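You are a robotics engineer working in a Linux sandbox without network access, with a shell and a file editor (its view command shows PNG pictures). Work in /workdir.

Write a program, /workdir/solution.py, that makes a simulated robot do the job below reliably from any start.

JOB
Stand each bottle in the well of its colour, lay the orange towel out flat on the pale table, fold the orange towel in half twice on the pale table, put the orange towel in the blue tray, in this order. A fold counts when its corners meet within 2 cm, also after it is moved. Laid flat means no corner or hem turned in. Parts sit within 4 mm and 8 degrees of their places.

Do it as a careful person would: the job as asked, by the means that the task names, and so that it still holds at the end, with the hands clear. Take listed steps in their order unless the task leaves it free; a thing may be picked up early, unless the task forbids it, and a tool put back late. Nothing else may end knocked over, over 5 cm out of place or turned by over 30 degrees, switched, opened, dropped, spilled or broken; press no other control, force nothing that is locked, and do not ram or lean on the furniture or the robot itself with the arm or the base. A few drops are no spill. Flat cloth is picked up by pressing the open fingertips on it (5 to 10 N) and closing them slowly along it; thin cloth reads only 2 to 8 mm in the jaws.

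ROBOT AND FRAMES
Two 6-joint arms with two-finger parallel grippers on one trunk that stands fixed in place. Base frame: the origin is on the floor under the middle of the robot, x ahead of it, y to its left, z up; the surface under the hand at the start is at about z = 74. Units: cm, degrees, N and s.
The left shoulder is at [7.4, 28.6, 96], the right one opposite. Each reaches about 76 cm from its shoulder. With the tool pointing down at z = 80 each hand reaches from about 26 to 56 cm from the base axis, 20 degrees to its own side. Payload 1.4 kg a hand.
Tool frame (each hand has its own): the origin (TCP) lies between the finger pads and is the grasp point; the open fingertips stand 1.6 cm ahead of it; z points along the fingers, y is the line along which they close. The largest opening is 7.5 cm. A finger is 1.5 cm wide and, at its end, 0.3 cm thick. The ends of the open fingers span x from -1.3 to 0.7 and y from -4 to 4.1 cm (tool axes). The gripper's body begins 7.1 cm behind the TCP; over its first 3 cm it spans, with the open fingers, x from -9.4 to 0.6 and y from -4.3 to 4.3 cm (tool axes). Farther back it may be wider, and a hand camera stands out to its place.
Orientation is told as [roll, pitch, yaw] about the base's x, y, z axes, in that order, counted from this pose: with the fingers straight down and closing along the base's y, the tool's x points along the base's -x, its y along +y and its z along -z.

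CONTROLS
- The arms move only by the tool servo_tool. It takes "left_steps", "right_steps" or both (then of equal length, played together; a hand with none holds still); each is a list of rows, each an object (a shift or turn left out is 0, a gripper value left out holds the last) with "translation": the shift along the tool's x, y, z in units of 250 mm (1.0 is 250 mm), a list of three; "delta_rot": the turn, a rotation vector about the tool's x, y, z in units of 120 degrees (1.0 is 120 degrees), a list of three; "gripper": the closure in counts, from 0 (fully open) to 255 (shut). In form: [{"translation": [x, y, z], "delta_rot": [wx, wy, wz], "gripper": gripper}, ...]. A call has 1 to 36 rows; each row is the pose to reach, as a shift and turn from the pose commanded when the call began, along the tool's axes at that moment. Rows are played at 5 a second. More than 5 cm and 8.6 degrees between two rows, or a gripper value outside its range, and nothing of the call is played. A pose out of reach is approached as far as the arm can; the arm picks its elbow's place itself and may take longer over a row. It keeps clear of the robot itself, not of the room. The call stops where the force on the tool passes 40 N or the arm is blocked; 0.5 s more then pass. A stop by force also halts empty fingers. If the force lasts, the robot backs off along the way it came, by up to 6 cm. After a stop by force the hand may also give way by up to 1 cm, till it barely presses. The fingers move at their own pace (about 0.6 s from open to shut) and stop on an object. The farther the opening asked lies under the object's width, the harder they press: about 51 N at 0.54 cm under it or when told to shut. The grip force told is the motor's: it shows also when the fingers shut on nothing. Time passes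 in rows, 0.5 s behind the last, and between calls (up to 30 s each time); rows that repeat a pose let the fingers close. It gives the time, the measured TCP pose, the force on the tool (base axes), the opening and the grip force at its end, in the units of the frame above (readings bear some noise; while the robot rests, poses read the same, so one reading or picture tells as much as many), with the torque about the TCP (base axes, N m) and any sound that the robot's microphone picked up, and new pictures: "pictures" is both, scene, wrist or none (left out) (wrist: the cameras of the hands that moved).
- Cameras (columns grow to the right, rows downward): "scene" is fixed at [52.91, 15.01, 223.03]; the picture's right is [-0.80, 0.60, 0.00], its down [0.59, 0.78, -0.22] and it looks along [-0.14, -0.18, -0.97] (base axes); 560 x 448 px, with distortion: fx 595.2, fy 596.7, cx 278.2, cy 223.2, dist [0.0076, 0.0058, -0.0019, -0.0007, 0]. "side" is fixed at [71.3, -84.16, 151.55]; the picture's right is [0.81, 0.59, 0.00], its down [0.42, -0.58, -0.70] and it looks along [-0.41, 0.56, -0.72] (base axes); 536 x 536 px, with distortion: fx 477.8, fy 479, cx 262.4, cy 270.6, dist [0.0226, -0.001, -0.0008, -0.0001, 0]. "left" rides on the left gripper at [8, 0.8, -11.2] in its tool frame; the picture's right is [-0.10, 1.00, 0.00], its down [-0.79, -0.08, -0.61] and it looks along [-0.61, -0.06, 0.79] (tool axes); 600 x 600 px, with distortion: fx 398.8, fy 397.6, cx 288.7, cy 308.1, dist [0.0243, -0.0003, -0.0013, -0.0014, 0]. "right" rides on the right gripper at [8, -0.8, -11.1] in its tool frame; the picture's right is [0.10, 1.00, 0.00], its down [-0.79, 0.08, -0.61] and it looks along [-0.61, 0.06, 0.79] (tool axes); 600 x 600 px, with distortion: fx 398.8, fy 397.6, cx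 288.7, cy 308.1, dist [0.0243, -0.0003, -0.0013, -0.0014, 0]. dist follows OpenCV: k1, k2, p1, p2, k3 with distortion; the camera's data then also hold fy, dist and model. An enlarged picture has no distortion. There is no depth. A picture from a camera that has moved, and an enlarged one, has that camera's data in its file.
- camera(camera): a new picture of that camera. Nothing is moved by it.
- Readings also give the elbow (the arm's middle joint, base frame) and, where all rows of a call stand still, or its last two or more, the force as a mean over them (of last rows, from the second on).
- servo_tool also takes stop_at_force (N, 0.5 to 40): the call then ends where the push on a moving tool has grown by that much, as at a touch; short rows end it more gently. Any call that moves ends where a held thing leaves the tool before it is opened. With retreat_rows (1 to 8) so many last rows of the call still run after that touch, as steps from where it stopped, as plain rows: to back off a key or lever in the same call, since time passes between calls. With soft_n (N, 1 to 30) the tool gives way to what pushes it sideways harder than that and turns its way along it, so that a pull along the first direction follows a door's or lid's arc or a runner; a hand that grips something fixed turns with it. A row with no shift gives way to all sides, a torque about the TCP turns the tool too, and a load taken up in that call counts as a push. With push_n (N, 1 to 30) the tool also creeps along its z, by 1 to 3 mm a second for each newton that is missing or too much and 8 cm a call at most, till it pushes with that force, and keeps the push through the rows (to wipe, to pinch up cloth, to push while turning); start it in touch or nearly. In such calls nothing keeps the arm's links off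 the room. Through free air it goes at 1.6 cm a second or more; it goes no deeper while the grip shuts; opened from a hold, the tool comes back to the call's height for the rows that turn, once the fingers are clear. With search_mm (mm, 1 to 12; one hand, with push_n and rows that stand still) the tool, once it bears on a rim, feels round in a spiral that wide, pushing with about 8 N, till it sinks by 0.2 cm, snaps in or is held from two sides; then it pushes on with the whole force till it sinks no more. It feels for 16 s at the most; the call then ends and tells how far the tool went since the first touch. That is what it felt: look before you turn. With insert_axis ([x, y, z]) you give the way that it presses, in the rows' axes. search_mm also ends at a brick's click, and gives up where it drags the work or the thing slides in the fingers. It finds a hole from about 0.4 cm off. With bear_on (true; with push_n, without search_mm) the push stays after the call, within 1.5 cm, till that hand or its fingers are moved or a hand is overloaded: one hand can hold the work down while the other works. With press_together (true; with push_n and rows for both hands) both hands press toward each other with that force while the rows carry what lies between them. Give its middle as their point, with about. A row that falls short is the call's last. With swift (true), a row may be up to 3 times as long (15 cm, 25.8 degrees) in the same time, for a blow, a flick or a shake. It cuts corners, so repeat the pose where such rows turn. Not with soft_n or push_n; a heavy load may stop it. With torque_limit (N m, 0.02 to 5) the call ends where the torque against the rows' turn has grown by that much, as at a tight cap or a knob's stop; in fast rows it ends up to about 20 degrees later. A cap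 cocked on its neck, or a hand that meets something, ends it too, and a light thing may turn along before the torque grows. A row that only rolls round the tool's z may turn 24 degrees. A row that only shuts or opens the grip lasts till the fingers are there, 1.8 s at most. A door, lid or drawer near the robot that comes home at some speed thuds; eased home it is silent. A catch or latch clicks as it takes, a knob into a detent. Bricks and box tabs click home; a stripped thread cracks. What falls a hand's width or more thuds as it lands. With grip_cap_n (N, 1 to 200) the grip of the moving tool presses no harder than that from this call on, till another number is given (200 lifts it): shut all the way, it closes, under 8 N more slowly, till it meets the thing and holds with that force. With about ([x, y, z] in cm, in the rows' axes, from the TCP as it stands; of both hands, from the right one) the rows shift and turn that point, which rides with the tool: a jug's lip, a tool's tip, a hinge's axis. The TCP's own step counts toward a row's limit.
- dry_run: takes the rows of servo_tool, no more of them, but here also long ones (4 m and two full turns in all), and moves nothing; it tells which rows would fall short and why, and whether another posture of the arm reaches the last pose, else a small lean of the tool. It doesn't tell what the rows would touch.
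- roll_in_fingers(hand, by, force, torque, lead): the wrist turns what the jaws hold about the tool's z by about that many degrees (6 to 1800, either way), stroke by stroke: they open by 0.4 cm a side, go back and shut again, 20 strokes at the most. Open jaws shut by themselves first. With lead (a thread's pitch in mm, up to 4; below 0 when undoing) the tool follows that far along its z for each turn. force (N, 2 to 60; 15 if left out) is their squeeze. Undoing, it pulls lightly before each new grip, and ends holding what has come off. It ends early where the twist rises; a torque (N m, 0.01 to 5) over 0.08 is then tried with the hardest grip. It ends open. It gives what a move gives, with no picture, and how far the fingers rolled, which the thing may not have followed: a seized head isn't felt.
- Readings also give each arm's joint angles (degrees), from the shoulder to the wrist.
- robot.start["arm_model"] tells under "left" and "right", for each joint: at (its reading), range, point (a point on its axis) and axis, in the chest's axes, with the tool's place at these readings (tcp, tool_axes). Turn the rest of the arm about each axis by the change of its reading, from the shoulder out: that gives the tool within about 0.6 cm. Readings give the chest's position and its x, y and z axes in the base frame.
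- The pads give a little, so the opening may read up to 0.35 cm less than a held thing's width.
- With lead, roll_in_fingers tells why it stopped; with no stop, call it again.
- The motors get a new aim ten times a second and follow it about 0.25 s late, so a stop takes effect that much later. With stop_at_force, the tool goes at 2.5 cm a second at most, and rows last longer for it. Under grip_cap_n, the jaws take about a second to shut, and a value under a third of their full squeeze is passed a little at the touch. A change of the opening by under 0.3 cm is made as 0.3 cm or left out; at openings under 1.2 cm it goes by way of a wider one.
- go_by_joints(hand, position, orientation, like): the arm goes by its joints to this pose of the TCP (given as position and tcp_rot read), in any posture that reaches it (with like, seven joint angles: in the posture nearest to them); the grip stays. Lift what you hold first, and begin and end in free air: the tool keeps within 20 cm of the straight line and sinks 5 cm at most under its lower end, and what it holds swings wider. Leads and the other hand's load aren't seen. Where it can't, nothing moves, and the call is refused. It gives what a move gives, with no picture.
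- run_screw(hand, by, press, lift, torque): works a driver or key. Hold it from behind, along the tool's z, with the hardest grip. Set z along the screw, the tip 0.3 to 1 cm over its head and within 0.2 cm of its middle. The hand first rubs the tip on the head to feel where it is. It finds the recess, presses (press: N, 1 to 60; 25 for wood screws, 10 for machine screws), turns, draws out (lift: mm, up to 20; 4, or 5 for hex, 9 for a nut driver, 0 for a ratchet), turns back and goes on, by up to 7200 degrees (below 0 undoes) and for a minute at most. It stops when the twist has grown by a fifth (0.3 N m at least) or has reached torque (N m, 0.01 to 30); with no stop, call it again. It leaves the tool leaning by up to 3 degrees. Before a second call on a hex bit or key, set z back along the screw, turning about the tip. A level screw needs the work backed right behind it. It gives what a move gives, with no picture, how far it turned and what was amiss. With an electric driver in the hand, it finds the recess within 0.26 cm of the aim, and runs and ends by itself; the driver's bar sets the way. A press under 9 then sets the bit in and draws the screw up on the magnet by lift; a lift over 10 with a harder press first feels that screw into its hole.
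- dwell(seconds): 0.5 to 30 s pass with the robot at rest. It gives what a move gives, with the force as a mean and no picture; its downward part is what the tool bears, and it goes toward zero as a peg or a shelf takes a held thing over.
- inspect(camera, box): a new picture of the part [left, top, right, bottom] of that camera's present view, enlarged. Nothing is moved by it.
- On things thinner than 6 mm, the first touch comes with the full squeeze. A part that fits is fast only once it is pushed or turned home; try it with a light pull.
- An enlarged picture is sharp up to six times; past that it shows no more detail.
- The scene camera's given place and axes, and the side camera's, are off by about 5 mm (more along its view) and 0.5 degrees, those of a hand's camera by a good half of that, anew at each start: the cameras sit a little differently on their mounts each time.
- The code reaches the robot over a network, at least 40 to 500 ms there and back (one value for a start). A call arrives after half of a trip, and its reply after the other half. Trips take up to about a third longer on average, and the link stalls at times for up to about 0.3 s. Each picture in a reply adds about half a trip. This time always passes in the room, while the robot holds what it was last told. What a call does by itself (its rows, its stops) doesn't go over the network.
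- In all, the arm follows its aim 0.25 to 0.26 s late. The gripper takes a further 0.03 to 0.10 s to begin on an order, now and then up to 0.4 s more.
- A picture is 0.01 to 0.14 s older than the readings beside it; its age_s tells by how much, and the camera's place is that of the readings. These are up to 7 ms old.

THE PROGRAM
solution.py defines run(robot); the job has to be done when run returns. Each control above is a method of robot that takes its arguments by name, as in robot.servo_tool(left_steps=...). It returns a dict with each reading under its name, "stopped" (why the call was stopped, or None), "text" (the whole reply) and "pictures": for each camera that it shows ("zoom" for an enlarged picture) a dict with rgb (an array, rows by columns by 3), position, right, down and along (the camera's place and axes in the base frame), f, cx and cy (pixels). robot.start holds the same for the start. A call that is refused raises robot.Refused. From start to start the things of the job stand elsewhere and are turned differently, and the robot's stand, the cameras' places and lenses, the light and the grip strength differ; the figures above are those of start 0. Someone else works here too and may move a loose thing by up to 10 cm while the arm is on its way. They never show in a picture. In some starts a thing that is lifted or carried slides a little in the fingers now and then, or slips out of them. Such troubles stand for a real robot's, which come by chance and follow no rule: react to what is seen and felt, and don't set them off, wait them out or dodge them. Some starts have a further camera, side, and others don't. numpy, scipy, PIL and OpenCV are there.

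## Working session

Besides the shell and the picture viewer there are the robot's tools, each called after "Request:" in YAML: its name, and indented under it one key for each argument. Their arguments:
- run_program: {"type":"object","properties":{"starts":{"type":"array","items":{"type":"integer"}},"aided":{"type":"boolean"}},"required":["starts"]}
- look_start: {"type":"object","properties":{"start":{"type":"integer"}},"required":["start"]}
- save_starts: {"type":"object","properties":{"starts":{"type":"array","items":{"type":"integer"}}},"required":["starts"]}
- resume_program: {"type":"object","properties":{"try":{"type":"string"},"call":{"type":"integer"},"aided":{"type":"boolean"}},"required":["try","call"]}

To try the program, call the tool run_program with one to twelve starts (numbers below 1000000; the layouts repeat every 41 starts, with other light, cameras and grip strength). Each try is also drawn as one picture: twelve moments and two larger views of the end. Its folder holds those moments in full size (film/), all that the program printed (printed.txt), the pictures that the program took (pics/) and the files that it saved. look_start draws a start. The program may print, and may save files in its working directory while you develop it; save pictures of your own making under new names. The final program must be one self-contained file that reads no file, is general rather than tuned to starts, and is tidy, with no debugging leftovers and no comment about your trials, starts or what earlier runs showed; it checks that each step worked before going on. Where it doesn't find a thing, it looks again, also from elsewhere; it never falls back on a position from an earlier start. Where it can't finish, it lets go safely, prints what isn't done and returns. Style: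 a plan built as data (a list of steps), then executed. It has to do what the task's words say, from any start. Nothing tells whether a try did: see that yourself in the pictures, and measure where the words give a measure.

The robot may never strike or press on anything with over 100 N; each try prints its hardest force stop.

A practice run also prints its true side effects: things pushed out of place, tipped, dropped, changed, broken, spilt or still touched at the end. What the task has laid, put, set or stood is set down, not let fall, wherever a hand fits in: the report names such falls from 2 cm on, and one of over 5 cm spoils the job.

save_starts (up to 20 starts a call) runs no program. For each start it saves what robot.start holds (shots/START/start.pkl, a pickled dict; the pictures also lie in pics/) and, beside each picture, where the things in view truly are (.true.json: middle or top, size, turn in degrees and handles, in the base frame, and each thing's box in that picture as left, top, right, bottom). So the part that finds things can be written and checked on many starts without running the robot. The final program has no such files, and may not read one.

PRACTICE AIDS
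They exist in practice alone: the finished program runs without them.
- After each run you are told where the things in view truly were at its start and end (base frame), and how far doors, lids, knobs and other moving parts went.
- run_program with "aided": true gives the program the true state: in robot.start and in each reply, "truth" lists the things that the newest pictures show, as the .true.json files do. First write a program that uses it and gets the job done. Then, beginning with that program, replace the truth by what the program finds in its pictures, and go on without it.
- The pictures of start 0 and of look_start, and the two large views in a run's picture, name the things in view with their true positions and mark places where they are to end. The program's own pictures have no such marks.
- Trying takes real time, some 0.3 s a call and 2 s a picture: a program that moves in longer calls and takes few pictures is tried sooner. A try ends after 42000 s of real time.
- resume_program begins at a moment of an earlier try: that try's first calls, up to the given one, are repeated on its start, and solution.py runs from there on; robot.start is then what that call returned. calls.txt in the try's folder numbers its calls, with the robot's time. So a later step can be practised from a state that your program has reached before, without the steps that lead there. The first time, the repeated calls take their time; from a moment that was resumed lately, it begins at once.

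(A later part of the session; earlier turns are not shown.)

```bash
cd /workdir; cat src/p4_see.py
```

```text
# ---------------------------------------------------------------- seeing rigid things

COLOURS = ("red", "purple", "yellow", "blue", "green")
# Hue, its tolerance and the least saturation, on logarithmic colour ratios.
HUES = {"red": (8, 20, 0.55), "purple": (-55, 25, 0.33), "yellow": (85, 13, 0.6),
        "blue": (-138, 26, 0.25), "green": (135, 22, 0.55), "orange": (49, 19, 0.52),
        "pale blue": (-157, 14, 0.22)}
TABLE = Grid((12, -85), (88, 64), 0.25)
BENCH = Grid((13, -12), (64, 64), 0.125)
DIRECTIONS = circle(1, count=36)[:, :2].T

BOTTLE_RADIUS, BOTTLE_HEIGHT = 1.45, 8.0
BOTTLE = np.vstack([circle(1.3), circle(1.42, 0.15), circle(1.42, 5.8), circle(0.83, 7.95)])
HOLDER_SIZE, BOARD_SIZE, TRAY_SIZE = np.array([[24.4, 5.6, 2.8], [26, 19, 0.9], [33, 24, 3.5]])
BOARD_Z = TABLE_Z + BOARD_SIZE[2]
WELLS = np.outer(np.arange(-2, 3), [4.8, 0, 0])
RING_RADIUS, WELL_DEPTH = 1.91, 2.3
TRAY = np.vstack([corner + circle(2.2, z) for corner in rectangle(*TRAY_SIZE[:2] - 4.4)
                  for z in (2.0, TRAY_SIZE[2])])

# The pose of the holder's top face, and the place on it of each colour's well.
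Holder = namedtuple("Holder", "pose wells")


def tint(view):
    return -np.diff(np.log(blurred(view.rgb, 0.7) * view.balance + 8), axis=-1) - [0.04, 0.08]


def coloured(view, colour):
    hue, tolerance, least = HUES[colour]
    tints = tint(view)
    return (abs(wrapped(bearing(tints) - hue)) < tolerance) & (norm(tints) > least)


def mask_from_above(view, mask, grid, z=TABLE_Z):
    return view.from_above(mask.astype(np.float32), grid, z) > 0.5


def broad_patches(view, colour):
    """Where a scene view shows more of a colour than a bottle has, with a margin."""
    broad = morph(mask_from_above(view, coloured(view, colour), TABLE), cv2.MORPH_ERODE, 9)
    return sample(morph(broad, cv2.MORPH_DILATE, 18), TABLE.pixel(view.table_points())) > 0.5


def wooden(view):
    tints = tint(view)
    return ((abs(bearing(tints) - 65) < 25) & (abs(norm(tints) - 0.33) < 0.2)
            & (view.rgb[..., 1] * view.balance[1] > 55))


def moved(pose, change):
    """A pose that is shifted along the base's axes and turned about its own."""
    return Pose(pose.p + change[:3], pose.R @ turn_by(change[3:]))


def fit_outline(view, mask, shape, guess, spread, hidden=None):
    """The misfit and the pose at which a convex shape has the outline of the mask.

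    spread tells how far each of the pose's six values may be from the guess.
    """
    outline = cv2.convexHull(np.argwhere(mask)[:, ::-1])[:, 0]
    seen = outline @ DIRECTIONS
    unseen = view.rgb.max(-1) == 0 if hidden is None else hidden | (view.rgb.max(-1) == 0)
    unseen[[0, -1]] = unseen[:, [0, -1]] = True
    cut_off = sample(morph(unseen, cv2.MORPH_DILATE, 3), outline[seen.argmax(0)]) > 0
    scale = norm(guess.p - view.pose.p) / view.K[0, 0]

    def misses(values):
        points = placed(moved(guess, values * spread), shape)
        over = (view.pixel(points) @ DIRECTIONS).max(0) - seen.max(0) - 0.3
        return np.where(cut_off, np.minimum(over, 0), over)

    values = least_squares(lambda v: np.r_[misses(v) / 1.5, v], np.zeros(6), loss="soft_l1",
                           max_nfev=25).x
    return scale * np.sqrt(np.mean(misses(values) ** 2)), moved(guess, values * spread)


def ring_masks(view, grid, z):
    """For each colour, its thin traces on a grid."""
    masks = [mask_from_above(view, coloured(view, colour), grid, z) for colour in COLOURS]
    radius = round(0.45 / grid.step)
    return [mask & ~morph(morph(mask, cv2.MORPH_ERODE, radius), cv2.MORPH_DILATE, radius + 2)
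            for mask in masks]


def find_holder(view):
    top = BOARD_Z + HOLDER_SIZE[2]
    off_ring = abs(norm(Grid.around([0, 0], 2.7, BENCH.step).points(0)) - RING_RADIUS)
    kernel = (off_ring < 0.25) / np.sum(off_ring < 0.25)
    rings = np.stack([cv2.filter2D(mask.astype(np.float32), -1, kernel)
                      for mask in ring_masks(view, BENCH, top)], -1)
    best = rings.max(-1)
    middles = BENCH.point(np.c_[np.unravel_index(np.argsort(-best, None)[:400], best.shape)], top)
    rows = middles[:, None, None] + WELLS @ turn_by(-np.arange(180)[:, None] * UP)
    scores = sample(best, BENCH.pixel(rows).reshape(len(middles), -1, 2)).reshape(-1, 5).sum(-1)
    if scores.max() < 1.0:
        raise Trouble("the bottle holder is not in sight")
    row = rows.reshape(-1, 5, 3)[scores.argmax()]
    order = linear_sum_assignment(-sample(rings, BENCH.pixel(row)))[1]
    wells = {COLOURS[k]: well for k, well in zip(order, WELLS)}
    return fit_holder(view, Holder(frame(row[2], bearing(row[4] - row[0])), wells))


def fit_holder(view, holder):
    """The holder where this view shows its rings, which must be near where they are expected."""
    grid = Grid.around(holder.pose.p, 13.5, 0.06)
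    spread = np.array([0.7, 0.7, 0.25, 1.0, 2.0, 2.0])
    traces = [grid.point(np.argwhere(mask)[::3], holder.pose.p[2])
              for mask in ring_masks(view, grid, holder.pose.p[2])]
    wells = np.repeat([holder.wells[colour] for colour in COLOURS], list(map(len, traces)), axis=0)
    rays = np.vstack(traces) - view.pose.p

    def off_ring(values):
        pose = moved(holder.pose, values * spread)
        eye, slopes = local(pose, view.pose.p), rays @ pose.R
        return norm(eye - slopes * eye[2] / slopes[:, 2:] - wells) - RING_RADIUS

    values = np.zeros(6)
    for band in (1.2, 0.6, 0.35):
        near = abs(off_ring(values)) < band
        if near.sum() < 250:
            raise Trouble("the bottle holder is not where it was")
        weights = near * 40 / norm(rays)
        values = least_squares(lambda v: np.r_[weights * off_ring(v), v], values).x
    if near.sum() < 0.75 * np.sum(abs(off_ring(values)) < 0.8):
        raise Trouble("the bottle holder is not where it was")
    dbg("holder fit", near.sum(), np.sum(abs(off_ring(values)) < 0.8), off_ring(values)[near].std(), values * spread)  #dbg
    return holder._replace(pose=moved(holder.pose, values * spread))


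def bottle_mask(view, colour, holder, region, barred=False):
    """What a view shows of a bottle within the hull of some points, without its well's ring."""
    mask = coloured(view, colour) & (hull_mask(view.rgb.shape, view.pixel(region)) > barred)
    well = holder.wells[colour]
    scale = view.K[0, 0] / norm(placed(holder.pose, well) - view.pose.p)
    marks = np.vstack([well + circle(2.7), well + rectangle(4, 5.6) - 2.5 * UP])
    mask &= (~hull_mask(mask.shape, view.pixel(placed(holder.pose, marks)))
             | morph(mask, cv2.MORPH_OPEN, int(np.ceil(0.33 * scale))))
    scale = view.K[0, 0] / norm(np.mean(region, axis=0) - view.pose.p)
    parts = patches(mask, 0.25 * scale ** 2)
    if not parts or parts[0].sum() < 2 * scale ** 2:
        raise Trouble(f"the {colour} bottle is not in sight")
    apart = cv2.distanceTransform((~parts[0]).astype(np.uint8), cv2.DIST_L2, 3) / scale
    return np.any([part for part in parts if apart[part].min() < 2.9], axis=0)


def lying_pose(spot, facing):
    return Pose(spot + BOTTLE_RADIUS * UP - BOTTLE_HEIGHT / 2 * heading(facing),
                turn_by(np.multiply.outer(facing, UP)) @ turn("y", 90))


def stands(bottle):
    return bottle.R[2, 2] > 0.7


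def refit_bottle(view, mask, guess, hidden=None):
    """Fit a resting bottle, which can only be shifted and turned on what bears it."""
    spread = np.array([3, 3, 0, 0 if stands(guess) else 30, 0, 0])
    return fit_outline(view, mask, BOTTLE, guess, spread, hidden)


def shows_seated(view, room, colour):
    top = placed(room.over_well(colour, -WELL_DEPTH), np.vstack([circle(1, 6.1), circle(0.6, 7.5)]))
    return sample(coloured(view, colour), view.pixel(top)).mean() > 0.7


def find_bottle(view, room, colour):
    """The pose of a bottle: its origin is the middle of its bottom, and z points to its cap."""
    if shows_seated(view, room, colour):
        return room.over_well(colour, -WELL_DEPTH)
    region = placed(room.wall, rectangle(90, 100) + [0, -50.1, 2])
    mask = bottle_mask(view, colour, room.holder, region, broad_patches(view, "pale blue"))
    middle = np.argwhere(mask).mean(0)[::-1]
    foot = view.point(middle, BOARD_Z + 3.8)
    trace = view.point(np.argwhere(mask)[:, ::-1], TABLE_Z + BOTTLE_RADIUS)
    along = bearing(np.linalg.eigh(np.cov(trace.T))[1][:, 2])
    foot, spot = (at_height(point, room.ground(point)) for point in (foot, trace.mean(0)))
    guesses = [frame(foot, 0), lying_pose(spot, along), lying_pose(spot, along + 180)]
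    others = np.any([coloured(view, other) for other in COLOURS if other != colour], axis=0)
    fits = [refit_bottle(view, mask, guess, others) for guess in guesses]
    pose = min(fits, key=lambda fit: fit[0])[1]
    level = room.ground(placed(pose, 3 * UP)) + BOTTLE_RADIUS * (not stands(pose))
    misfit, pose = refit_bottle(view, mask, Pose(at_height(pose.p, level), pose.R), others)
    dbg("bottle", colour, [round(fit[0], 2) for fit in fits], pose.p, pose.R[:, 2])  #dbg
    if misfit > 0.65:
        raise Trouble(f"the {colour} bottle cannot be made out")
    return pose


def find_board(view, holder):
    """The pose of the board under the holder, from its four faint edges."""
    grid = Grid.around(holder.pose.p, 38, 0.2)
    bare = morph(mask_from_above(view, wooden(view), grid, BOARD_Z), cv2.MORPH_ERODE, 3)
    shades = np.dstack([np.log(view.rgb.mean(2) + 8), 3 * tint(view)]).astype(np.float32)
    shades = blurred(view.from_above(shades, grid, BOARD_Z), 1.0)
    slopes = [bare[..., None] * np.clip(np.gradient(shades, axis=k), -0.03, 0.03) for k in (0, 1)]
    cells = np.round(BOARD_SIZE[:2] / grid.step).astype(int)
    offsets = grid.points(0) - at_height(holder.pose.p, 0)
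    candidates = []
    for yaw in np.arange(0, 180, 2):
        R = turn("z", yaw)
        pixels = grid.pixel(holder.pose.p + offsets @ R.T)
        score = -9.0 * (norm(offsets) > 20)
        for k, window in enumerate([(cells[1], 1), (1, cells[0])]):
            across = sample(R[0, k] * slopes[0] + R[1, k] * slopes[1], pixels)
            edge = np.sqrt(norm(cv2.blur(across, window)))
            score += np.roll(edge, cells[k] // 2, k) + np.roll(edge, -cells[k] // 2, k)
        middle = holder.pose.p + R @ offsets.reshape(-1, 3)[score.argmax()]
        candidates.append((score.max(), Pose(at_height(middle, TABLE_Z), R)))
    return max(candidates, key=lambda candidate: candidate[0])[1]


def find_wall(view):
    """A frame at the table's left end, where a wall stands; its y points into the wall."""
    wood = morph(mask_from_above(view, wooden(view), TABLE), cv2.MORPH_OPEN, 3)
    top = (patches(wood) or [wood])[0]
    rows = np.arange(30, 200, 5)
    ends = TABLE.point(np.c_[rows, top.shape[1] - top[rows, ::-1].argmax(1)])
    lines = [frame(end, facing) for end in ends for facing in range(-4, 5)]

    def support(line):
        beyond = local(line, ends)[:, 1]
        return np.sum(abs(beyond) < 0.3) - 2 * np.sum(beyond > 1)

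    return max(lines, key=support)


def find_tray(view, hidden):
    region = hull_mask(view.rgb.shape, view.pixel(TABLE.corners()))
    scale = view.K[0, 0] / (view.pose.p[2] - TABLE_Z)
    parts = patches(morph(coloured(view, "pale blue") & region, cv2.MORPH_OPEN, 2), 12 * scale ** 2)
    if not parts or parts[0].sum() < 80 * scale ** 2:
        raise Trouble("the blue tray is not in sight")
    # An arm or the towel may cut the tray's picture in pieces.
    middles = [np.argwhere(part).mean(0) / scale for part in parts]
    mask = np.any([part for part, at in zip(parts, middles) if norm(at - middles[0]) < 32], axis=0)
    trace = view.point(np.argwhere(mask)[:, ::-1], TABLE_Z + TRAY_SIZE[2])
    middle, _, yaw = cv2.minAreaRect(trace[:, :2].astype(np.float32))
    misfit, pose = min((fit_outline(view, mask, TRAY, frame(at_height(middle, TABLE_Z), facing),
                                    np.array([20, 20, 0, 0, 0, 60]), hidden | coloured(view, "orange"))
                        for facing in (0, yaw, yaw + 90)), key=lambda fit: fit[0])
    dbg("tray", misfit, pose.p, bearing(pose.R[:, 0]))  #dbg
    if misfit > 0.8:
        raise Trouble("the blue tray cannot be made out")
    return frame(pose.p, (bearing(pose.R[:, 0]) + 90) % 180 - 90)


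def slab(pose, size, rounding=0.0):
    return Box(shifted(pose, size[2] / 2 * UP), size / 2 - rounding, rounding)


class Room:
    """Where the rigid things were last seen."""

    def __init__(self):
        self.wall = self.board = self.tray = self.holder = self.held = self.towel = None
        self.tray_shift, self.misses, self.laid, self.packet_facing = 0.0, 0, None, 0.0
        self.bottles, self.tries, self.calibrated, self.lead = {}, Counter(), False, "right"
        self.cloth = np.zeros((0, 3))

    def off_towel(self, points):
        return np.min(norm(points[:, None] - self.cloth), axis=1, initial=99)

    def ground(self, point):
        on_board = np.all(abs(local(self.board, point))[..., :2] < BOARD_SIZE[:2] / 2 + 0.7, -1)
        return np.where(on_board, BOARD_Z, TABLE_Z)

    def over_well(self, colour, height, facing=0):
        pose, wells = self.holder
        return Pose(placed(pose, wells[colour] + height * UP), pose.R @ turn("z", facing))

    def seated(self, colour):
        bottle = self.bottles.get(colour)
        return bool(bottle and norm(bottle.p - self.over_well(colour, -WELL_DEPTH).p) < 0.7)

    def obstacles(self, but=()):
        boxes = {colour: Box(Pose(placed(bottle, 4 * UP), bottle.R), 2.8 * UP, BOTTLE_RADIUS)
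                 for colour, bottle in self.bottles.items()}
        if self.wall:
            boxes["wall"] = slab(shifted(self.wall, [0, 5, -10]), np.array([200, 10, 200]))
        if self.holder:
            boxes["holder"] = slab(shifted(self.holder.pose, -HOLDER_SIZE[2] * UP), HOLDER_SIZE)
        if self.board:
            boxes["board"] = slab(self.board, BOARD_SIZE)
        if self.tray:
            boxes["tray"] = slab(self.tray, TRAY_SIZE, 0.5)
        return [box for name, box in boxes.items() if name not in but]
```

```bash
cd /workdir; cat src/p5_bottles.py
```

```text
# ---------------------------------------------------------------- bottles

BOTTLE_SQUEEZE = 40
PAD = np.array([0.0, 0.0, 0.8])
YAWS = np.arange(0, 360, 15)

# The hand, the tool's pose in the bottle's frame, the jaws' opening and where the bottle goes.
Transfer = namedtuple("Transfer", "hand grip opening place")
Held = namedtuple("Held", "hand colour grip")


def joined(a, b):
    """Pose b, given in the frame of pose a, in the base frame."""
    return Pose(a.p + (a.R @ b.p[..., None])[..., 0], a.R @ b.R)


def inverted(pose):
    return Pose(-pose.p @ pose.R, pose.R.T)


def grip_at(height, R):
    return Pose(height * UP - R @ PAD, R)


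def aloft(pose):
    return Pose(at_height(pose.p, TRAVEL_Z + 2.5), pose.R)


def search_table(rig, room):
    """Find the wall and the towel; gives points that take in the bottles and their holder."""
    clear_view(rig, Grid((17, -15), (55, 55), 4).points(), room.obstacles())
    view, points = rig.look(TABLE.corners()), TABLE.points()
    room.wall = room.wall or find_wall(view)

    def where(mask):
        return points[morph(mask_from_above(view, mask, TABLE), cv2.MORPH_OPEN, 2)][::7]

    room.cloth = where(coloured(view, "orange") & broad_patches(view, "orange"))
    white = (norm(tint(view)) < 0.12) & (view.rgb[..., 1] * view.balance[1] > 100)
    things = where(np.any([coloured(view, colour) for colour in COLOURS] + [white], axis=0)
                   & ~broad_patches(view, "pale blue"))
    things = things[np.all((things[:, :2] > [16, -35]) & (things[:, :2] < 72), axis=1)
                    & (local(room.wall, things)[:, 1] < -0.8) & ~behind_arms(rig, things)]
    if not len(things):
        raise Trouble("the bottles are not in sight")
    return (things[:, None] + circle(5, count=8)).reshape(-1, 3)


def survey_bench(rig, room):
    """Find the holder, the board and the bottles in a scene view."""
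    raise_hands(rig, room.obstacles())
    if len(room.bottles) < len(COLOURS):
        extent = search_table(rig, room)
    else:
        extent = np.vstack([bottle.p + circle(11, count=8) for bottle in room.bottles.values()]
                           + [placed(room.holder.pose, rectangle(34, 16))])
    clear_view(rig, extent[extent[:, 0] > 16], room.obstacles())
    view = rig.look(extent)
    room.bottles = {}
    room.holder = find_holder(view)
    room.board = find_board(view, room.holder)
    for colour in COLOURS:
        if not room.held or colour != room.held.colour:
            with contextlib.suppress(Trouble):
                room.bottles[colour] = find_bottle(view, room, colour)


def reach_cost(rig, hand, poses, obstacles, opening):
    """The cost of coming down to these poses from above."""
    rise = aloft(poses).p - poses.p
    return sum(weight * awkwardness(rig, hand, shifted(poses, share * rise), obstacles, opening)
               for share, weight in ((0, 1), (0.35, 0.2), (1, 0.5)))


def plan_transfer(rig, room, colour, leans, spins, height, places, place_costs=0.0):
    """The cost of the easiest way to take a bottle to one of these places, and that way."""
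    obstacles, openings, plans = room.obstacles(but=[colour]), (5.0, 3.8), []
    for hand, lean in itertools.product(HANDS, leans):
        grips = grip_at(height, attitude(spins, lean))
        picks = joined(room.bottles[colour], grips)
        taking = np.array([reach_cost(rig, hand, picks, obstacles, opening) + 5 - opening
                           for opening in openings])
        if np.isinf(taking.min()):
            continue
        ends = joined(places, chosen(grips, 0))
        total = (taking[..., None] + reach_cost(rig, hand, ends, obstacles, 3.9) + place_costs
                 + (norm(inverse(hand, picks)[:, None] - inverse(hand, ends)) / 200) ** 2)
        wide, k, m = np.unravel_index(total.argmin(), total.shape)
        place = joined(chosen(ends, m), inverted(chosen(grips, k)))
        plans.append((total.min() + ((lean - np.median(leans)) / 25) ** 2 + 2 * (hand == "right"),
                      Transfer(hand, chosen(grips, k), openings[wide], place)))
    return min(plans, key=lambda plan: plan[0], default=(np.inf, None))


def dark(view):
    return morph((view.rgb * view.balance).max(-1) < 75, cv2.MORPH_OPEN, 2)


def see_bottle(view, room, colour):
    """The misfit and the pose of a resting bottle in a hand camera's view."""
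    guess = room.bottles[colour]
    region = np.vstack([circle(BOTTLE_RADIUS + 3, z) for z in (-2, BOTTLE_HEIGHT + 2)])
    mask = bottle_mask(view, colour, room.holder, placed(guess, region))
    others = [morph(coloured(view, other), cv2.MORPH_OPEN, 7) for other in COLOURS if other != colour]
    misfit, seen = refit_bottle(view, mask, guess, np.any([dark(view) & ~mask] + others, axis=0))
    dbg("before grip", colour, misfit, seen.p - guess.p); dbg_bottle(view, mask, seen, room)  #dbg
    return misfit, seen


def holds_bottle(rig, room):
    return bool(room.held) and 2.3 < rig.arms[room.held.hand].opening < 3.2


def fetch_bottle(rig, room, colour, transfer):
    """Pick a bottle up and bring it high over its place."""
    hand, bottle = transfer.hand, room.bottles[colour]
    make_way(rig, opposite(hand), room.obstacles())
    pick = joined(bottle, transfer.grip)
    approach(rig, {hand: aloft(pick)}, room.obstacles(), opening=transfer.opening)
    if not rig.arms[hand].camera.shows(local(aloft(pick), placed(bottle, BOTTLE)), 25).all():
        rig.go(hand, shifted(pick, (5.5 if stands(bottle) else 3.5) * UP))
    misfit, seen = see_bottle(rig.hand_view(hand), room, colour)
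    pick = joined(seen, transfer.grip)
    gap = clearance(hand, pick, room.obstacles(but=[colour]), transfer.opening)
    if misfit > 0.6 or norm(seen.p - bottle.p) > 3 or min(gap + 0.5, rig.arms[hand].slack(pick)) < 0:
        raise Trouble(f"the {colour} bottle is not where it was")
    descend(rig, hand, pick, 0.3)
    rig.set_jaws([hand], 0.0, rest=2, grip_cap_n=BOTTLE_SQUEEZE)
    if rig.arms[hand].opening > 2.9:
        rig.call("dwell", seconds=0.7)
    room.held = Held(hand, colour, joined(inverted(seen), rig.arms[hand].pose))
    if not holds_bottle(rig, room):
        raise Trouble(f"the {hand} hand missed the {colour} bottle")
    del room.bottles[colour]
    rig.go(hand, shifted(pick, 1.5 * UP), aloft(pick))
    approach(rig, {hand: aloft(joined(transfer.place, transfer.grip))}, room.obstacles())


def held_pose(rig, room):
    if not holds_bottle(rig, room):
        raise Trouble(f"the {room.held.colour} bottle has left the {room.held.hand} hand")
    return joined(rig.arms[room.held.hand].pose, inverted(room.held.grip))


def lower_bottle(rig, room, place, up):
    """Lower the held bottle to the level of a place or to a touch; gives how far it stays above."""
    hand, arm = room.held.hand, rig.arms[room.held.hand]
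    above = (held_pose(rig, room).p - place.p) @ up
    for level in np.linspace(above, -0.1, 2 + int(max(above, 0) / 1.6))[1:]:
        stopped = rig.move({hand: [shifted(arm.aim, (level - above) * up)]}, speed=3, loaded=True)
        above = (held_pose(rig, room).p - place.p) @ up
        dbg("lowered", level, local(place, held_pose(rig, room).p))  #dbg
        if above > level + (0.25 if arm.force[2] > 7 else 0.45):
            if not stopped:
                rig.move({hand: [shifted(arm.aim, (above - level - 0.1) * up)]}, loaded=True)
            break
    return above


def release_bottle(rig, room, place):
    hand, room.bottles[room.held.colour] = room.held.hand, place
    rig.set_jaws([hand], 3.9, grip_cap_n=200, loaded=True)
    room.held = None
    rig.move({hand: [shifted(rig.arms[hand].aim, z * UP) for z in (1.5, 4.5)]})
    raise_hands(rig, room.obstacles(), [hand])


def set_bottle_down(rig, room, place):
    descend(rig, room.held.hand, shifted(joined(place, room.held.grip), 1.2 * UP), 0.5)
    lower_bottle(rig, room, place, UP)
    release_bottle(rig, room, place)


def sight_well(rig, room):
    """Fit the holder in the hand's camera, from where the hand and its load do not hide the well."""
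    hand, colour, _ = room.held
    view, start = rig.hand_view(hand), rig.arms[hand].aim
    shifts = combinations(*[(0, -3, 3, -6, 6, -9, 9)] * 2, (0, 5)).T
    ring = placed(room.over_well(colour, 0), circle(RING_RADIUS))
    load = np.vstack([placed(held_pose(rig, room), BOTTLE), rig.arms[hand].tip])
    rows = view.pixel(ring - shifts[:, None])[..., 1]
    seen = (view.shows(ring - shifts[:, None], 10) & (rows < view.pixel(load)[:, 1].min())).mean(1)
    if seen[0] < 0.6:
        poses = Pose(start.p + shifts, np.tile(start.R, (len(shifts), 1, 1)))
        cost = awkwardness(rig, hand, poses, room.obstacles(), 3.0) + norm(shifts) - 40 * seen
        rig.go(hand, chosen(poses, cost.argmin()))
        view = rig.hand_view(hand)
        rig.go(hand, start)
    room.holder = fit_holder(view, room.holder)


def insert_bottle(rig, room, colour):
    """Take a standing bottle to its well, and see that it stands there."""
    over_well = partial(room.over_well, colour)
    cost, transfer = plan_transfer(rig, room, colour, range(-50, 51, 10), YAWS, 4.4,
                                   stacked([over_well(-WELL_DEPTH, yaw) for yaw in YAWS]))
    if np.isinf(cost):
        raise Trouble(f"no grip takes the {colour} bottle to its well")
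    hand, arm = transfer.hand, rig.arms[transfer.hand]
    facing = bearing(transfer.place.R[:, 0] @ room.holder.pose.R)
    dbg("INSERT", colour, cost, hand, transfer.grip.R[:, 2], transfer.opening)  #dbg
    fetch_bottle(rig, room, colour, transfer)
    sight_well(rig, room)
    descend(rig, hand, joined(over_well(1.2, facing), room.held.grip), 0.5)
    with contextlib.suppress(Trouble):
        room.holder = fit_holder(rig.hand_view(hand), room.holder)
    rig.settle(hand, joined(over_well(0.6, facing), room.held.grip), 0.1)
    dbg("aligned", local(over_well(0), held_pose(rig, room).p))  #dbg
    seat, up = over_well(-WELL_DEPTH), room.holder.pose.R[:, 2]
    if lower_bottle(rig, room, seat, up) > 0.8:
        rig.move({hand: [arm.aim]}, rest=2, push_n=6, search_mm=6,
                 insert_axis=(-up @ arm.aim.R).tolist())
        dbg("SEARCHED", local(over_well(0), held_pose(rig, room).p))  #dbg
    if local(seat, held_pose(rig, room).p)[2] > 1.6:
        raise Trouble(f"the {colour} bottle does not go into its well")
    release_bottle(rig, room, seat)
    if not shows_seated(rig.hand_view(hand), room, colour):
        survey_bench(rig, room)


def free_places(room, colour, near, upright):
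    """Poses in which a bottle can be put down with room around it, and a cost for each."""
    radius = BOTTLE_RADIUS if upright else BOTTLE_HEIGHT / 2
    spots = Grid((23, -6), (52, 56), 3).points().reshape(-1, 3)
    grounds = room.ground(spots[:, None] + circle(radius + 1.2, count=12))
    spots = at_height(spots, grounds[:, 0])
    gap = np.min([box_distance(box, spots + 2 * UP) for box in room.obstacles(but=[colour, "board"])]
                 + [room.off_towel(spots)], axis=0)
    cost = 4 * np.clip(1 - (gap - radius) / 7, 0, 1) ** 2 + (norm(spots - near) / 40) ** 2
    fit = (np.ptp(grounds, axis=1) == 0) & (gap > radius + 1.5)
    spot, yaw = combinations(np.flatnonzero(fit), YAWS[::2]).astype(int)
    if upright:
        return Pose(spots[spot], turn_by(yaw[:, None] * UP)), cost[spot]
    return lying_pose(spots[spot], yaw), cost[spot]


def park_bottle(rig, room):
    """Put the held bottle down on a free place."""
    (hand, colour, grip), now = room.held, held_pose(rig, room)
    places, costs = free_places(room, colour, now.p, stands(now))
    costs += reach_cost(rig, hand, joined(places, grip), room.obstacles(), 3.9)
    if np.isinf(costs.min()):
        raise Trouble(f"there is no place to put the {colour} bottle down")
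    place = chosen(places, costs.argmin())
    approach(rig, {hand: aloft(joined(place, grip))}, room.obstacles())
    set_bottle_down(rig, room, place)


def part_bottles(rig, room, colour):
    """Open the fingers in the groove between a lying bottle and its neighbour."""
    middles = {name: placed(bottle, 3 * UP) for name, bottle in room.bottles.items()
               if not stands(bottle)}
    pair = sorted(middles, key=lambda name: norm(middles[name] - middles[colour]))[:2]
    groove = np.mean([middles[name] for name in pair], axis=0) + 1.05 * UP
    flip, lean = combinations((0, 180), range(-40, 41, 10))
    poses = tip_pose(groove, attitude(bearing(room.bottles[colour].R[:, 2]) + flip, lean))
    costs = {hand: awkwardness(rig, hand, poses, room.obstacles(but=pair), 3.0) + (lean / 25) ** 2
             for hand in HANDS}
    hand = min(HANDS, key=lambda name: costs[name].min())
    if not 2 < norm(middles[pair[0]] - middles[pair[-1]]) < 4.8 or np.isinf(costs[hand].min()):
        raise Trouble(f"the {colour} bottle lies where no hand can take it")
    pose = chosen(poses, costs[hand].argmin())
    make_way(rig, opposite(hand), room.obstacles())
    approach(rig, {hand: aloft(pose)}, room.obstacles(), opening=0.0)
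    descend(rig, hand, shifted(pose, 1.2 * UP), 0.2)
    pose = shifted(rig.arms[hand].aim, -1.2 * UP)
    rig.go(hand, pose, opening=[0, 0, 1.3, 1.7, 2.1, 2.5, 2.9], loaded=True)
    rig.hand_view(hand)  #dbg
    rig.go(hand, aloft(pose))
    survey_bench(rig, room)


def plan_righting(rig, room, colour):
    """How to stand a lying bottle on a free place, or else lay it where that can be done."""
    def best(leans, height, places, costs):
        few = np.argsort(costs)[:900]
        return min((plan_transfer(rig, room, colour, sign * leans, [spin], height,
                                  chosen(places, few), costs[few])
                    for sign, spin in ((1, 0), (-1, 180))), key=lambda plan: plan[0])

    near = room.bottles[colour].p
    cost, transfer = best(np.arange(36, 61, 6), 4.4, *free_places(room, colour, near, True))
    if cost < 12:
        return cost, transfer
    places, costs = free_places(room, colour, near, False)
    later = np.min([reach_cost(rig, hand, joined(places, grip_at(4.4, R)),
                               room.obstacles(but=[colour]), 5.0) + (hand == "right")
                    for hand in HANDS for R in (attitude(0, 54), attitude(180, -48))], axis=0)
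    return best(np.arange(60, 121, 15), 3.0, places, costs + 2 * later)


def seat_bottle(rig, room, colour):
    """Stand a bottle in its well, by way of other places if it lies."""
    for _ in range(4):
        if colour not in room.bottles:
            raise Trouble(f"the {colour} bottle is not in sight")
        if stands(room.bottles[colour]):
            insert_bottle(rig, room, colour)
            return
        cost, transfer = plan_righting(rig, room, colour)
        if np.isinf(cost):
            dbg("PART", colour)  #dbg
            part_bottles(rig, room, colour)
        else:
            dbg("STAND", colour, cost, transfer.hand, transfer.grip.R[:, 2], transfer.opening, transfer.place.p, stands(transfer.place))  #dbg
            fetch_bottle(rig, room, colour, transfer)
            set_bottle_down(rig, room, transfer.place)


def all_seated(room):
    return all(map(room.seated, COLOURS))


def seat_next_bottle(rig, room):
    """A well by the wall comes first, then standing bottles, then those with few neighbours."""
    def rank(colour):
        bottle = room.bottles.get(colour)
        if not bottle:
            return 9
        if local(room.wall, room.over_well(colour, 0).p)[1] > -7.5:
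            return -1
        return 0 if stands(bottle) else sum(norm(other.p - bottle.p) < 4.5
                                            for other in room.bottles.values())

    colour = min(itertools.filterfalse(room.seated, COLOURS),
                 key=lambda colour: (room.tries[colour] // 2, rank(colour)))
    room.tries[colour] += 1
    seat_bottle(rig, room, colour)
    if all_seated(room):
        survey_bench(rig, room)
```

```bash
cd /workdir; cat src/p6_towel_see.py src/p7_cloth.py
```

```text
# ---------------------------------------------------------------- seeing the towel

TOWEL_LENGTH, TOWEL_WIDTH, LAYER = 44.8, 29.8, 0.6
# Points of the outline, anticlockwise and a quarter of a cm apart, and which of them are truly
# the towel's edge rather than that of the picture or of an arm.
Outline = namedtuple("Outline", "points sure")
# inward halves the corner; flaw is near 0 where it is square and sharp, with straight sides.
Corner = namedtuple("Corner", "point inward angle flaw")
# Corners and sides run anticlockwise from the near left; ragged is the outline's distance from them.
Sheet = namedtuple("Sheet", "pose corners sides ragged")


def find_towel(view, hidden, height=LAYER):
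    """The towel's outline in a view; hidden tells which points of the table cannot be seen."""
    orange = coloured(view, "orange")
    parts = patches(morph(mask_from_above(view, orange, TABLE), cv2.MORPH_OPEN, 3), 900)
    if not parts:
        raise Trouble("the orange towel is not in sight")
    extent = TABLE.point(np.argwhere(parts[0]))
    grid = Grid(extent.min(0) - 5, extent.max(0) + 5, 0.08)
    mask = morph(mask_from_above(view, orange, grid, TABLE_Z + 0.7 * height), cv2.MORPH_OPEN, 2)
    contours = cv2.findContours(mask.astype(np.uint8), cv2.RETR_EXTERNAL, cv2.CHAIN_APPROX_NONE)[0]
    points = smoothed(grid.point(max(contours, key=cv2.contourArea)[:, 0, ::-1]), 2)
    along = np.r_[0, np.cumsum(norm(np.diff(points, axis=0)))]
    points = np.stack([np.interp(np.arange(0, along[-1], 0.25), along, v) for v in points.T], -1)
    beside = points + 0.7 * unit(np.cross(np.roll(points, -2, 0) - np.roll(points, 2, 0), UP))
    on_wood = minimum_filter1d(sample(wooden(view), view.pixel(beside)), 7, mode="wrap") > 0.9
    return Outline(points, view.shows(points, 4) & (on_wood | ~hidden(points)))


def smoothed(loop, sigma):
    return gaussian_filter1d(loop, sigma, axis=0, mode="wrap")


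def area_within(points):
    return np.cross(points, np.roll(points, -1, 0))[:, 2].sum() / 2


def find_corners(outline):
    """All places where the outline juts out."""
    loop = smoothed(outline.points, 1.2)
    near, middle, far = (np.array([np.roll(loop, -k, 0), np.roll(loop, k, 0)]) for k in (4, 10, 16))
    sides = unit(far - near)
    angle = (bearing(sides[1]) - bearing(sides[0])) % 360
    bent = norm(np.cross(middle - near, sides)).sum(0)
    blunt = norm(np.cross(outline.points - near, sides)).sum(0)
    flaw = ((angle - 88) / 15) ** 2 + (bent / 0.2) ** 2 + (np.maximum(blunt - 0.25, 0) / 0.3) ** 2
    jut = (bearing(middle[1] - loop) - bearing(middle[0] - loop)) % 360
    peaks = ((jut == minimum_filter1d(jut, 21, mode="wrap")) & (jut < 155)
             & minimum_filter1d(outline.sure, 17, mode="wrap"))
    inward = unit(np.cross(UP, middle[0] - middle[1]))
    return [Corner(outline.points[k], inward[k], angle[k], flaw[k]) for k in np.flatnonzero(peaks)]


def sight_lowest(view):
    """The line of sight to the lowest point of the hanging towel, if that is in view."""
    mask = morph(coloured(view, "orange"), cv2.MORPH_OPEN, 3)
    for part in patches(mask, 1500):
        rays = unit(view.ray(np.argwhere(part)[:, ::-1]))
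        if rays[:, 2].max() > 0.4:
            dbg_lowest(view, mask, unit(rays[rays[:, 2] < rays[:, 2].min() + 0.015].mean(0)))  #dbg
            return view.pose.p, unit(rays[rays[:, 2] < rays[:, 2].min() + 0.015].mean(0))
    return None


def crossing(sights, guess):
    """The point nearest to lines of sight, and by how much they miss it; guess settles what they leave open."""
    def misses(point):
        return np.array([np.cross(point - eye, ray) for eye, ray in sights])

    point = least_squares(lambda point: np.append(misses(point), 0.06 * (point - guess)[:2]), guess).x
    return point, norm(misses(point)).max()


def edge_between(left, right):
    """A frame in the middle of an edge, with its y toward the left end."""
    return frame(at_height((left + right) / 2, TABLE_Z), bearing(left - right) - 90)


def fit_sheet(outline):
    """The four-sided figure that is nearest to an outline."""
    facing = (cv2.minAreaRect(outline.points[:, :2].astype(np.float32))[2] + 45) % 90 - 45
    corners = outline.points[(outline.points @ heading(facing + 135 + 90 * np.arange(4)).T).argmax(0)]
    sides = np.roll(corners, -1, 0) - corners
    inside = np.cross(unit(sides), outline.points[:, None] - corners)[..., 2].min(1)
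    facing = bearing(sides[1] - sides[3] + np.cross(UP, sides[0] - sides[2]))
    return Sheet(frame(corners.mean(0), facing), corners, norm(sides), abs(inside).max())


def find_far_edge(outline, near, width):
    """The frame of the edge that stays on the table while the one at near is lifted."""
    points = outline.points[outline.sure]
    points = points[local(near, points)[:, 0] > 12]
    if len(points) < 40:
        raise Trouble("the towel's far edge is not in sight")
    guess = Pose(placed(near, [np.percentile(local(near, points)[:, 0], 85), 0, 0]), near.R)
    points = points[local(guess, points)[:, 0] > -9]
    spread = np.array([5, 2, 0, 0, 0, 8])

    def misses(values):
        seen = local(moved(guess, values * spread), points)
        return np.r_[np.maximum(seen[:, 0], abs(seen[:, 1]) - width / 2) / 0.3, values]

    return moved(guess, spread * least_squares(misses, np.zeros(6), loss="soft_l1").x)


# ---------------------------------------------------------------- handling cloth

EMPTY_JAWS = 0.03
SPLAY = 36.0
TILTS = combinations(*[range(-105, 106, 15)] * 3).T
TILTS = TILTS[norm(TILTS) <= 106]
PLATE_BERTH = OWN_BODY[0]._replace(rounding=1.5)

# One finger pins the cloth at the anchor. The other starts outside it, lower by the tilt, and
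# sweeps along the bearing inward. Without drift, both sweep toward each other.
Pinch = namedtuple("Pinch", "anchor inward opening tilt drift", defaults=[1])


def best_pair(poses, costs):
    """The least cost for one or both hands, and the pose or row of poses that each takes for it."""
    if len(poses) == 1:
        (hand, total), = costs.items()
        return total.min(), {hand: chosen(poses[hand], total.argmin())}
    few = {hand: np.argsort(costs[hand])[:90] for hand in HANDS}
    (left, radii), (right, _) = (arm_balls(hand, chosen(poses[hand], few[hand]), HAND_ROOM)
                                 for hand in HANDS)
    gap = norm(left[:, None, ..., :7, None, :] - right[..., None, :7, :]) - radii[:7, None] - radii[:7]
    total = (costs["left"][few["left"], None] + costs["right"][few["right"]]
             + tightness(gap.reshape(*gap.shape[:2], -1).min(-1)))
    picks = np.unravel_index(total.argmin(), total.shape)
    return total.min(), {hand: chosen(poses[hand], few[hand][k]) for hand, k in zip(HANDS, picks)}


def to_inner_finger(pinch, R):
    return R[..., 1] * np.sign(R[..., 1] @ heading(pinch.inward))[..., None]


def closed_to(pinch, pose, width):
    """The pose at which jaws that have closed to this width keep to the anchor and to the table."""
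    drift = pinch.drift * (pinch.opening - width) / 2
    return shifted(pose, drift * to_inner_finger(pinch, pose.R) * [1, 1, -1])


def plan_pinches(rig, pinches, obstacles, freedom, then=None, yaws=(90, -90), leans=range(-36, 43, 6),
                 play=20):
    """The cost and the hands' poses for their pinches.

    freedom tells how far the jaws may turn. then gives each hand a motion that is to follow, and
    play how far they may turn during that.
    """
    off, flip, lean = combinations(freedom * np.arange(-2, 3) / 1.5, yaws, leans)
    poses, costs, obstacles = {}, {}, obstacles + [PLATE_BERTH]
    for hand, pinch in pinches.items():
        R = (attitude(pinch.inward + flip + off, 0, -np.sign(flip) * pinch.tilt)
             @ turn_by(np.outer(lean, [0, -1, 0])))
        tips = pinch.anchor - pinch.opening / 2 * to_inner_finger(pinch, R)
        # A leaning finger stands on one corner of its end.
        tips += 0.5 * R[..., 0] * np.clip(3 * R[:, 2:, 0], -1, 1)
        poses[hand] = low = tip_pose(tips, R)
        other = rig.arms[opposite(hand)].aim if len(pinches) == 1 else None
        costs[hand] = (off / freedom) ** 2 + (lean / 25) ** 2 + sum(
            awkwardness(rig, hand, shifted(low, z * UP), obstacles, pinch.opening, other) / 2
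            for z in (0, 7, TRAVEL_Z - pinch.anchor[2]))
        if then:
            later = awkwardness(rig, hand, joined(then[hand], low), obstacles)
            change = np.hypot(np.subtract.outer(off + flip, off + flip), np.subtract.outer(lean, lean))
            costs[hand] += np.minimum((later + (change / play) ** 2).min(1), 30)
    return best_pair(poses, costs)


def hover(rig, poses, obstacles, opening):
    """Bring open hands a little over their poses, from above."""
    approach(rig, {hand: aloft(pose) for hand, pose in poses.items()}, obstacles, opening=opening)
    rig.travel({hand: [shifted(pose, z * UP) for z in (7, 5)] for hand, pose in poses.items()})


def gather(rig, pinches, poses):
    """Press open fingertips on the cloth, and close them along it."""
    opening = pinches[next(iter(poses))].opening
    widths = np.r_[[opening] * 4, np.arange(opening, 1.2, -0.5), 0]
    # Rows in which a hand stands still would each wait for the fingers.
    ways = {hand: [shifted(closed_to(pinches[hand], pose, width), 0.12 * (1 - k % 2) * pose.R[:, 0])
                   for k, width in enumerate(widths)] for hand, pose in poses.items()}
    down = unit(sum(-UP @ pose.R for pose in poses.values()))
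    pressing = {"push_n": 6, "insert_axis": down.tolist()}
    stopped = rig.move(ways, opening=widths, **pressing)
    if stopped and all(rig.arms[hand].opening > opening - 1 for hand in poses):
        stopped = rig.move(ways, opening=widths, loaded=True)
    if stopped:
        rig.set_jaws(poses, 0.0, **pressing)


def pinch_cloth(rig, pinches, poses, together=False, lift=3.5):
    """Pinch cloth up from above; gives the point of it that each hand pinned."""
    rig.travel({hand: [shifted(pose, z * UP) for z in (2.5, 1, 0)] for hand, pose in poses.items()},
               loaded=True)
    for group in [poses] if together else [{hand: pose} for hand, pose in poses.items()]:
        gather(rig, pinches, group)
    pinned = {hand: rig.arms[hand].tip for hand in poses}
    rig.travel({hand: [Pose(rig.arms[hand].pose.p + lift * UP, pose.R)]
                for hand, pose in poses.items()}, speed=8)
    check_hold(rig, poses)
    return pinned


def holding(rig):
    return [hand for hand, arm in rig.arms.items() if EMPTY_JAWS < arm.opening < 3]


def check_hold(rig, hands):
    for hand in hands:
        if hand not in holding(rig):
            raise Trouble(f"the {hand} hand holds no cloth")


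def pursue(rig, ways, **options):
    """Lead hands through their waypoints, going on where a pose between two of them falls short."""
    hand = next(iter(ways))
    for _ in range(4):
        path = stacked([rig.arms[hand].aim] + ways[hand]).p
        stopped = rig.move(ways, **options)
        if stopped != OUT_OF_REACH:
            break
        away = norm(path - rig.arms[hand].pose.p)
        passed = np.argmin(away[:-1] + away[1:] - norm(np.diff(path, axis=0)))
        ways = {name: way[passed:] for name, way in ways.items()}
    return stopped


def carry(rig, stations, obstacles, pitching=0.5, **options):
    """Lead held cloth through stations.

    A station is ({hand: the fingertip's place with the tool's axes}, how far these may turn).
    pitching is what a turn about the line between the hands costs, as against other turns.
    """
    poses = {hand: arm.aim for hand, arm in rig.arms.items()}
    ways, obstacles = {hand: [] for hand in stations[0][0]}, obstacles + [PLATE_BERTH]
    for tips, freedom in stations:
        between = unit(tips["left"].p - tips["right"].p) if len(tips) > 1 else np.zeros(3)
        tilts = TILTS @ turn("z", -bearing(between))
        turned = (norm(tilts) ** 2 + (pitching - 1) * (tilts @ between) ** 2) / freedom ** 2
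        choices, costs = {}, {}
        for hand, tip in tips.items():
            choices[hand] = tip_pose(tip.p, turn_by(tilts) @ tip.R)
            motion = norm(inverse(hand, choices[hand]) - inverse(hand, poses[hand]))
            other = None if len(tips) > 1 else poses[opposite(hand)]
            costs[hand] = (turned + (motion / 120) ** 2
                           + awkwardness(rig, hand, choices[hand], obstacles, other=other))
        cost, best = best_pair(choices, costs)
        dbg("  carry", [(h[0], tips[h].p, turn_vector(best[h].R @ tips[h].R.T).round()) for h in tips], cost)  #dbg
        if np.isinf(cost):
            raise Trouble("the cloth cannot be carried there")
        poses.update(best)
        for hand in tips:
            ways[hand].append(best[hand])
    stopped = pursue(rig, ways, loaded=len(ways) > 1, **options)
    if stopped and (stopped == OUT_OF_REACH or "stop_at_force" not in options):
        raise Trouble(stopped)
    check_hold(rig, ways)


def station(yaws, line, ahead, height, span, splay, freedom, lean=0.0):
    """Hands over a line on the table; splay turns their jaws toward the corners' diagonals.

    ahead, height, splay and lean are for both hands alike, or pairs for the left and the right one.
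    """
    rows = np.transpose(np.broadcast_arrays(ahead, [span / 2, -span / 2], height, splay, lean))
    return {hand: Pose(placed(line, row[:3]),
                       line.R @ turn("y", -row[4]) @ attitude(yaws[hand] + HANDS[hand] * row[3]))
            for hand, row in zip(HANDS, rows) if hand in yaws}, freedom


def paired(hand, own, other):
    """A hand's own value and the other hand's, as a pair for the left and the right one."""
    return (own, other) if hand == "left" else (other, own)


def yaw_to_cloth(pinch, pose):
    return 90 * np.sign(wrapped(yaw_of(pose.R) - pinch.inward))


def let_go(rig, outward, obstacles, dabs=()):
    """Open the jaws with the inner fingers at rest, and leave each the way that its hem points.

    On their way these fingers dab the hem down, at the given distances.
    """
    aims, widths = {hand: rig.arms[hand].aim for hand in outward}, np.arange(1.5, 5.6)

    def leg(hand, width, along, rise):
        aim = aims[hand]
        drift = aim.R[:, 1] * np.sign(aim.R[:, 1] @ outward[hand])
        pose = shifted(aim, drift * (width - 0.5) / 2 + along * outward[hand] + rise * UP)
        lowest = placed(pose, FINGERTIP)[2] - abs(drift[2]) * width / 2
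        return shifted(pose, max(TABLE_Z + 0.9 - lowest, 0) * UP)

    def room_along(hand, way):
        return min(clearance(hand, stacked(way), obstacles + [PLATE_BERTH], widths[-1]).min(), 0.3)

    rig.move({hand: [leg(hand, w, 0, 0) for w in widths] for hand in aims}, opening=widths, loaded=True)
    # A hem that is to be dabbed at its very end is first left free to spring open.
    path = [(0, 2.2), (dabs[0] - 1, 1)] if dabs and dabs[0] > 1 else []
    path += [(at + 0.2 * k, rise) for at in dabs for k, rise in enumerate((0.2, -1.1, -1.1, 0.3))]
    path += [(dabs[-1] + 1, 2), (dabs[-1] + 1.2, 4)] if dabs else [(0.6, 0.3), (1, 2), (1.5, 4)]
    rig.move({hand: max(([leg(hand, widths[-1], share * along, rise) for along, rise in path]
                         for share in (1, 0.5, 0)), key=partial(room_along, hand)) for hand in aims},
             speed=8, loaded=True)
    raise_hands(rig, obstacles, outward)
```

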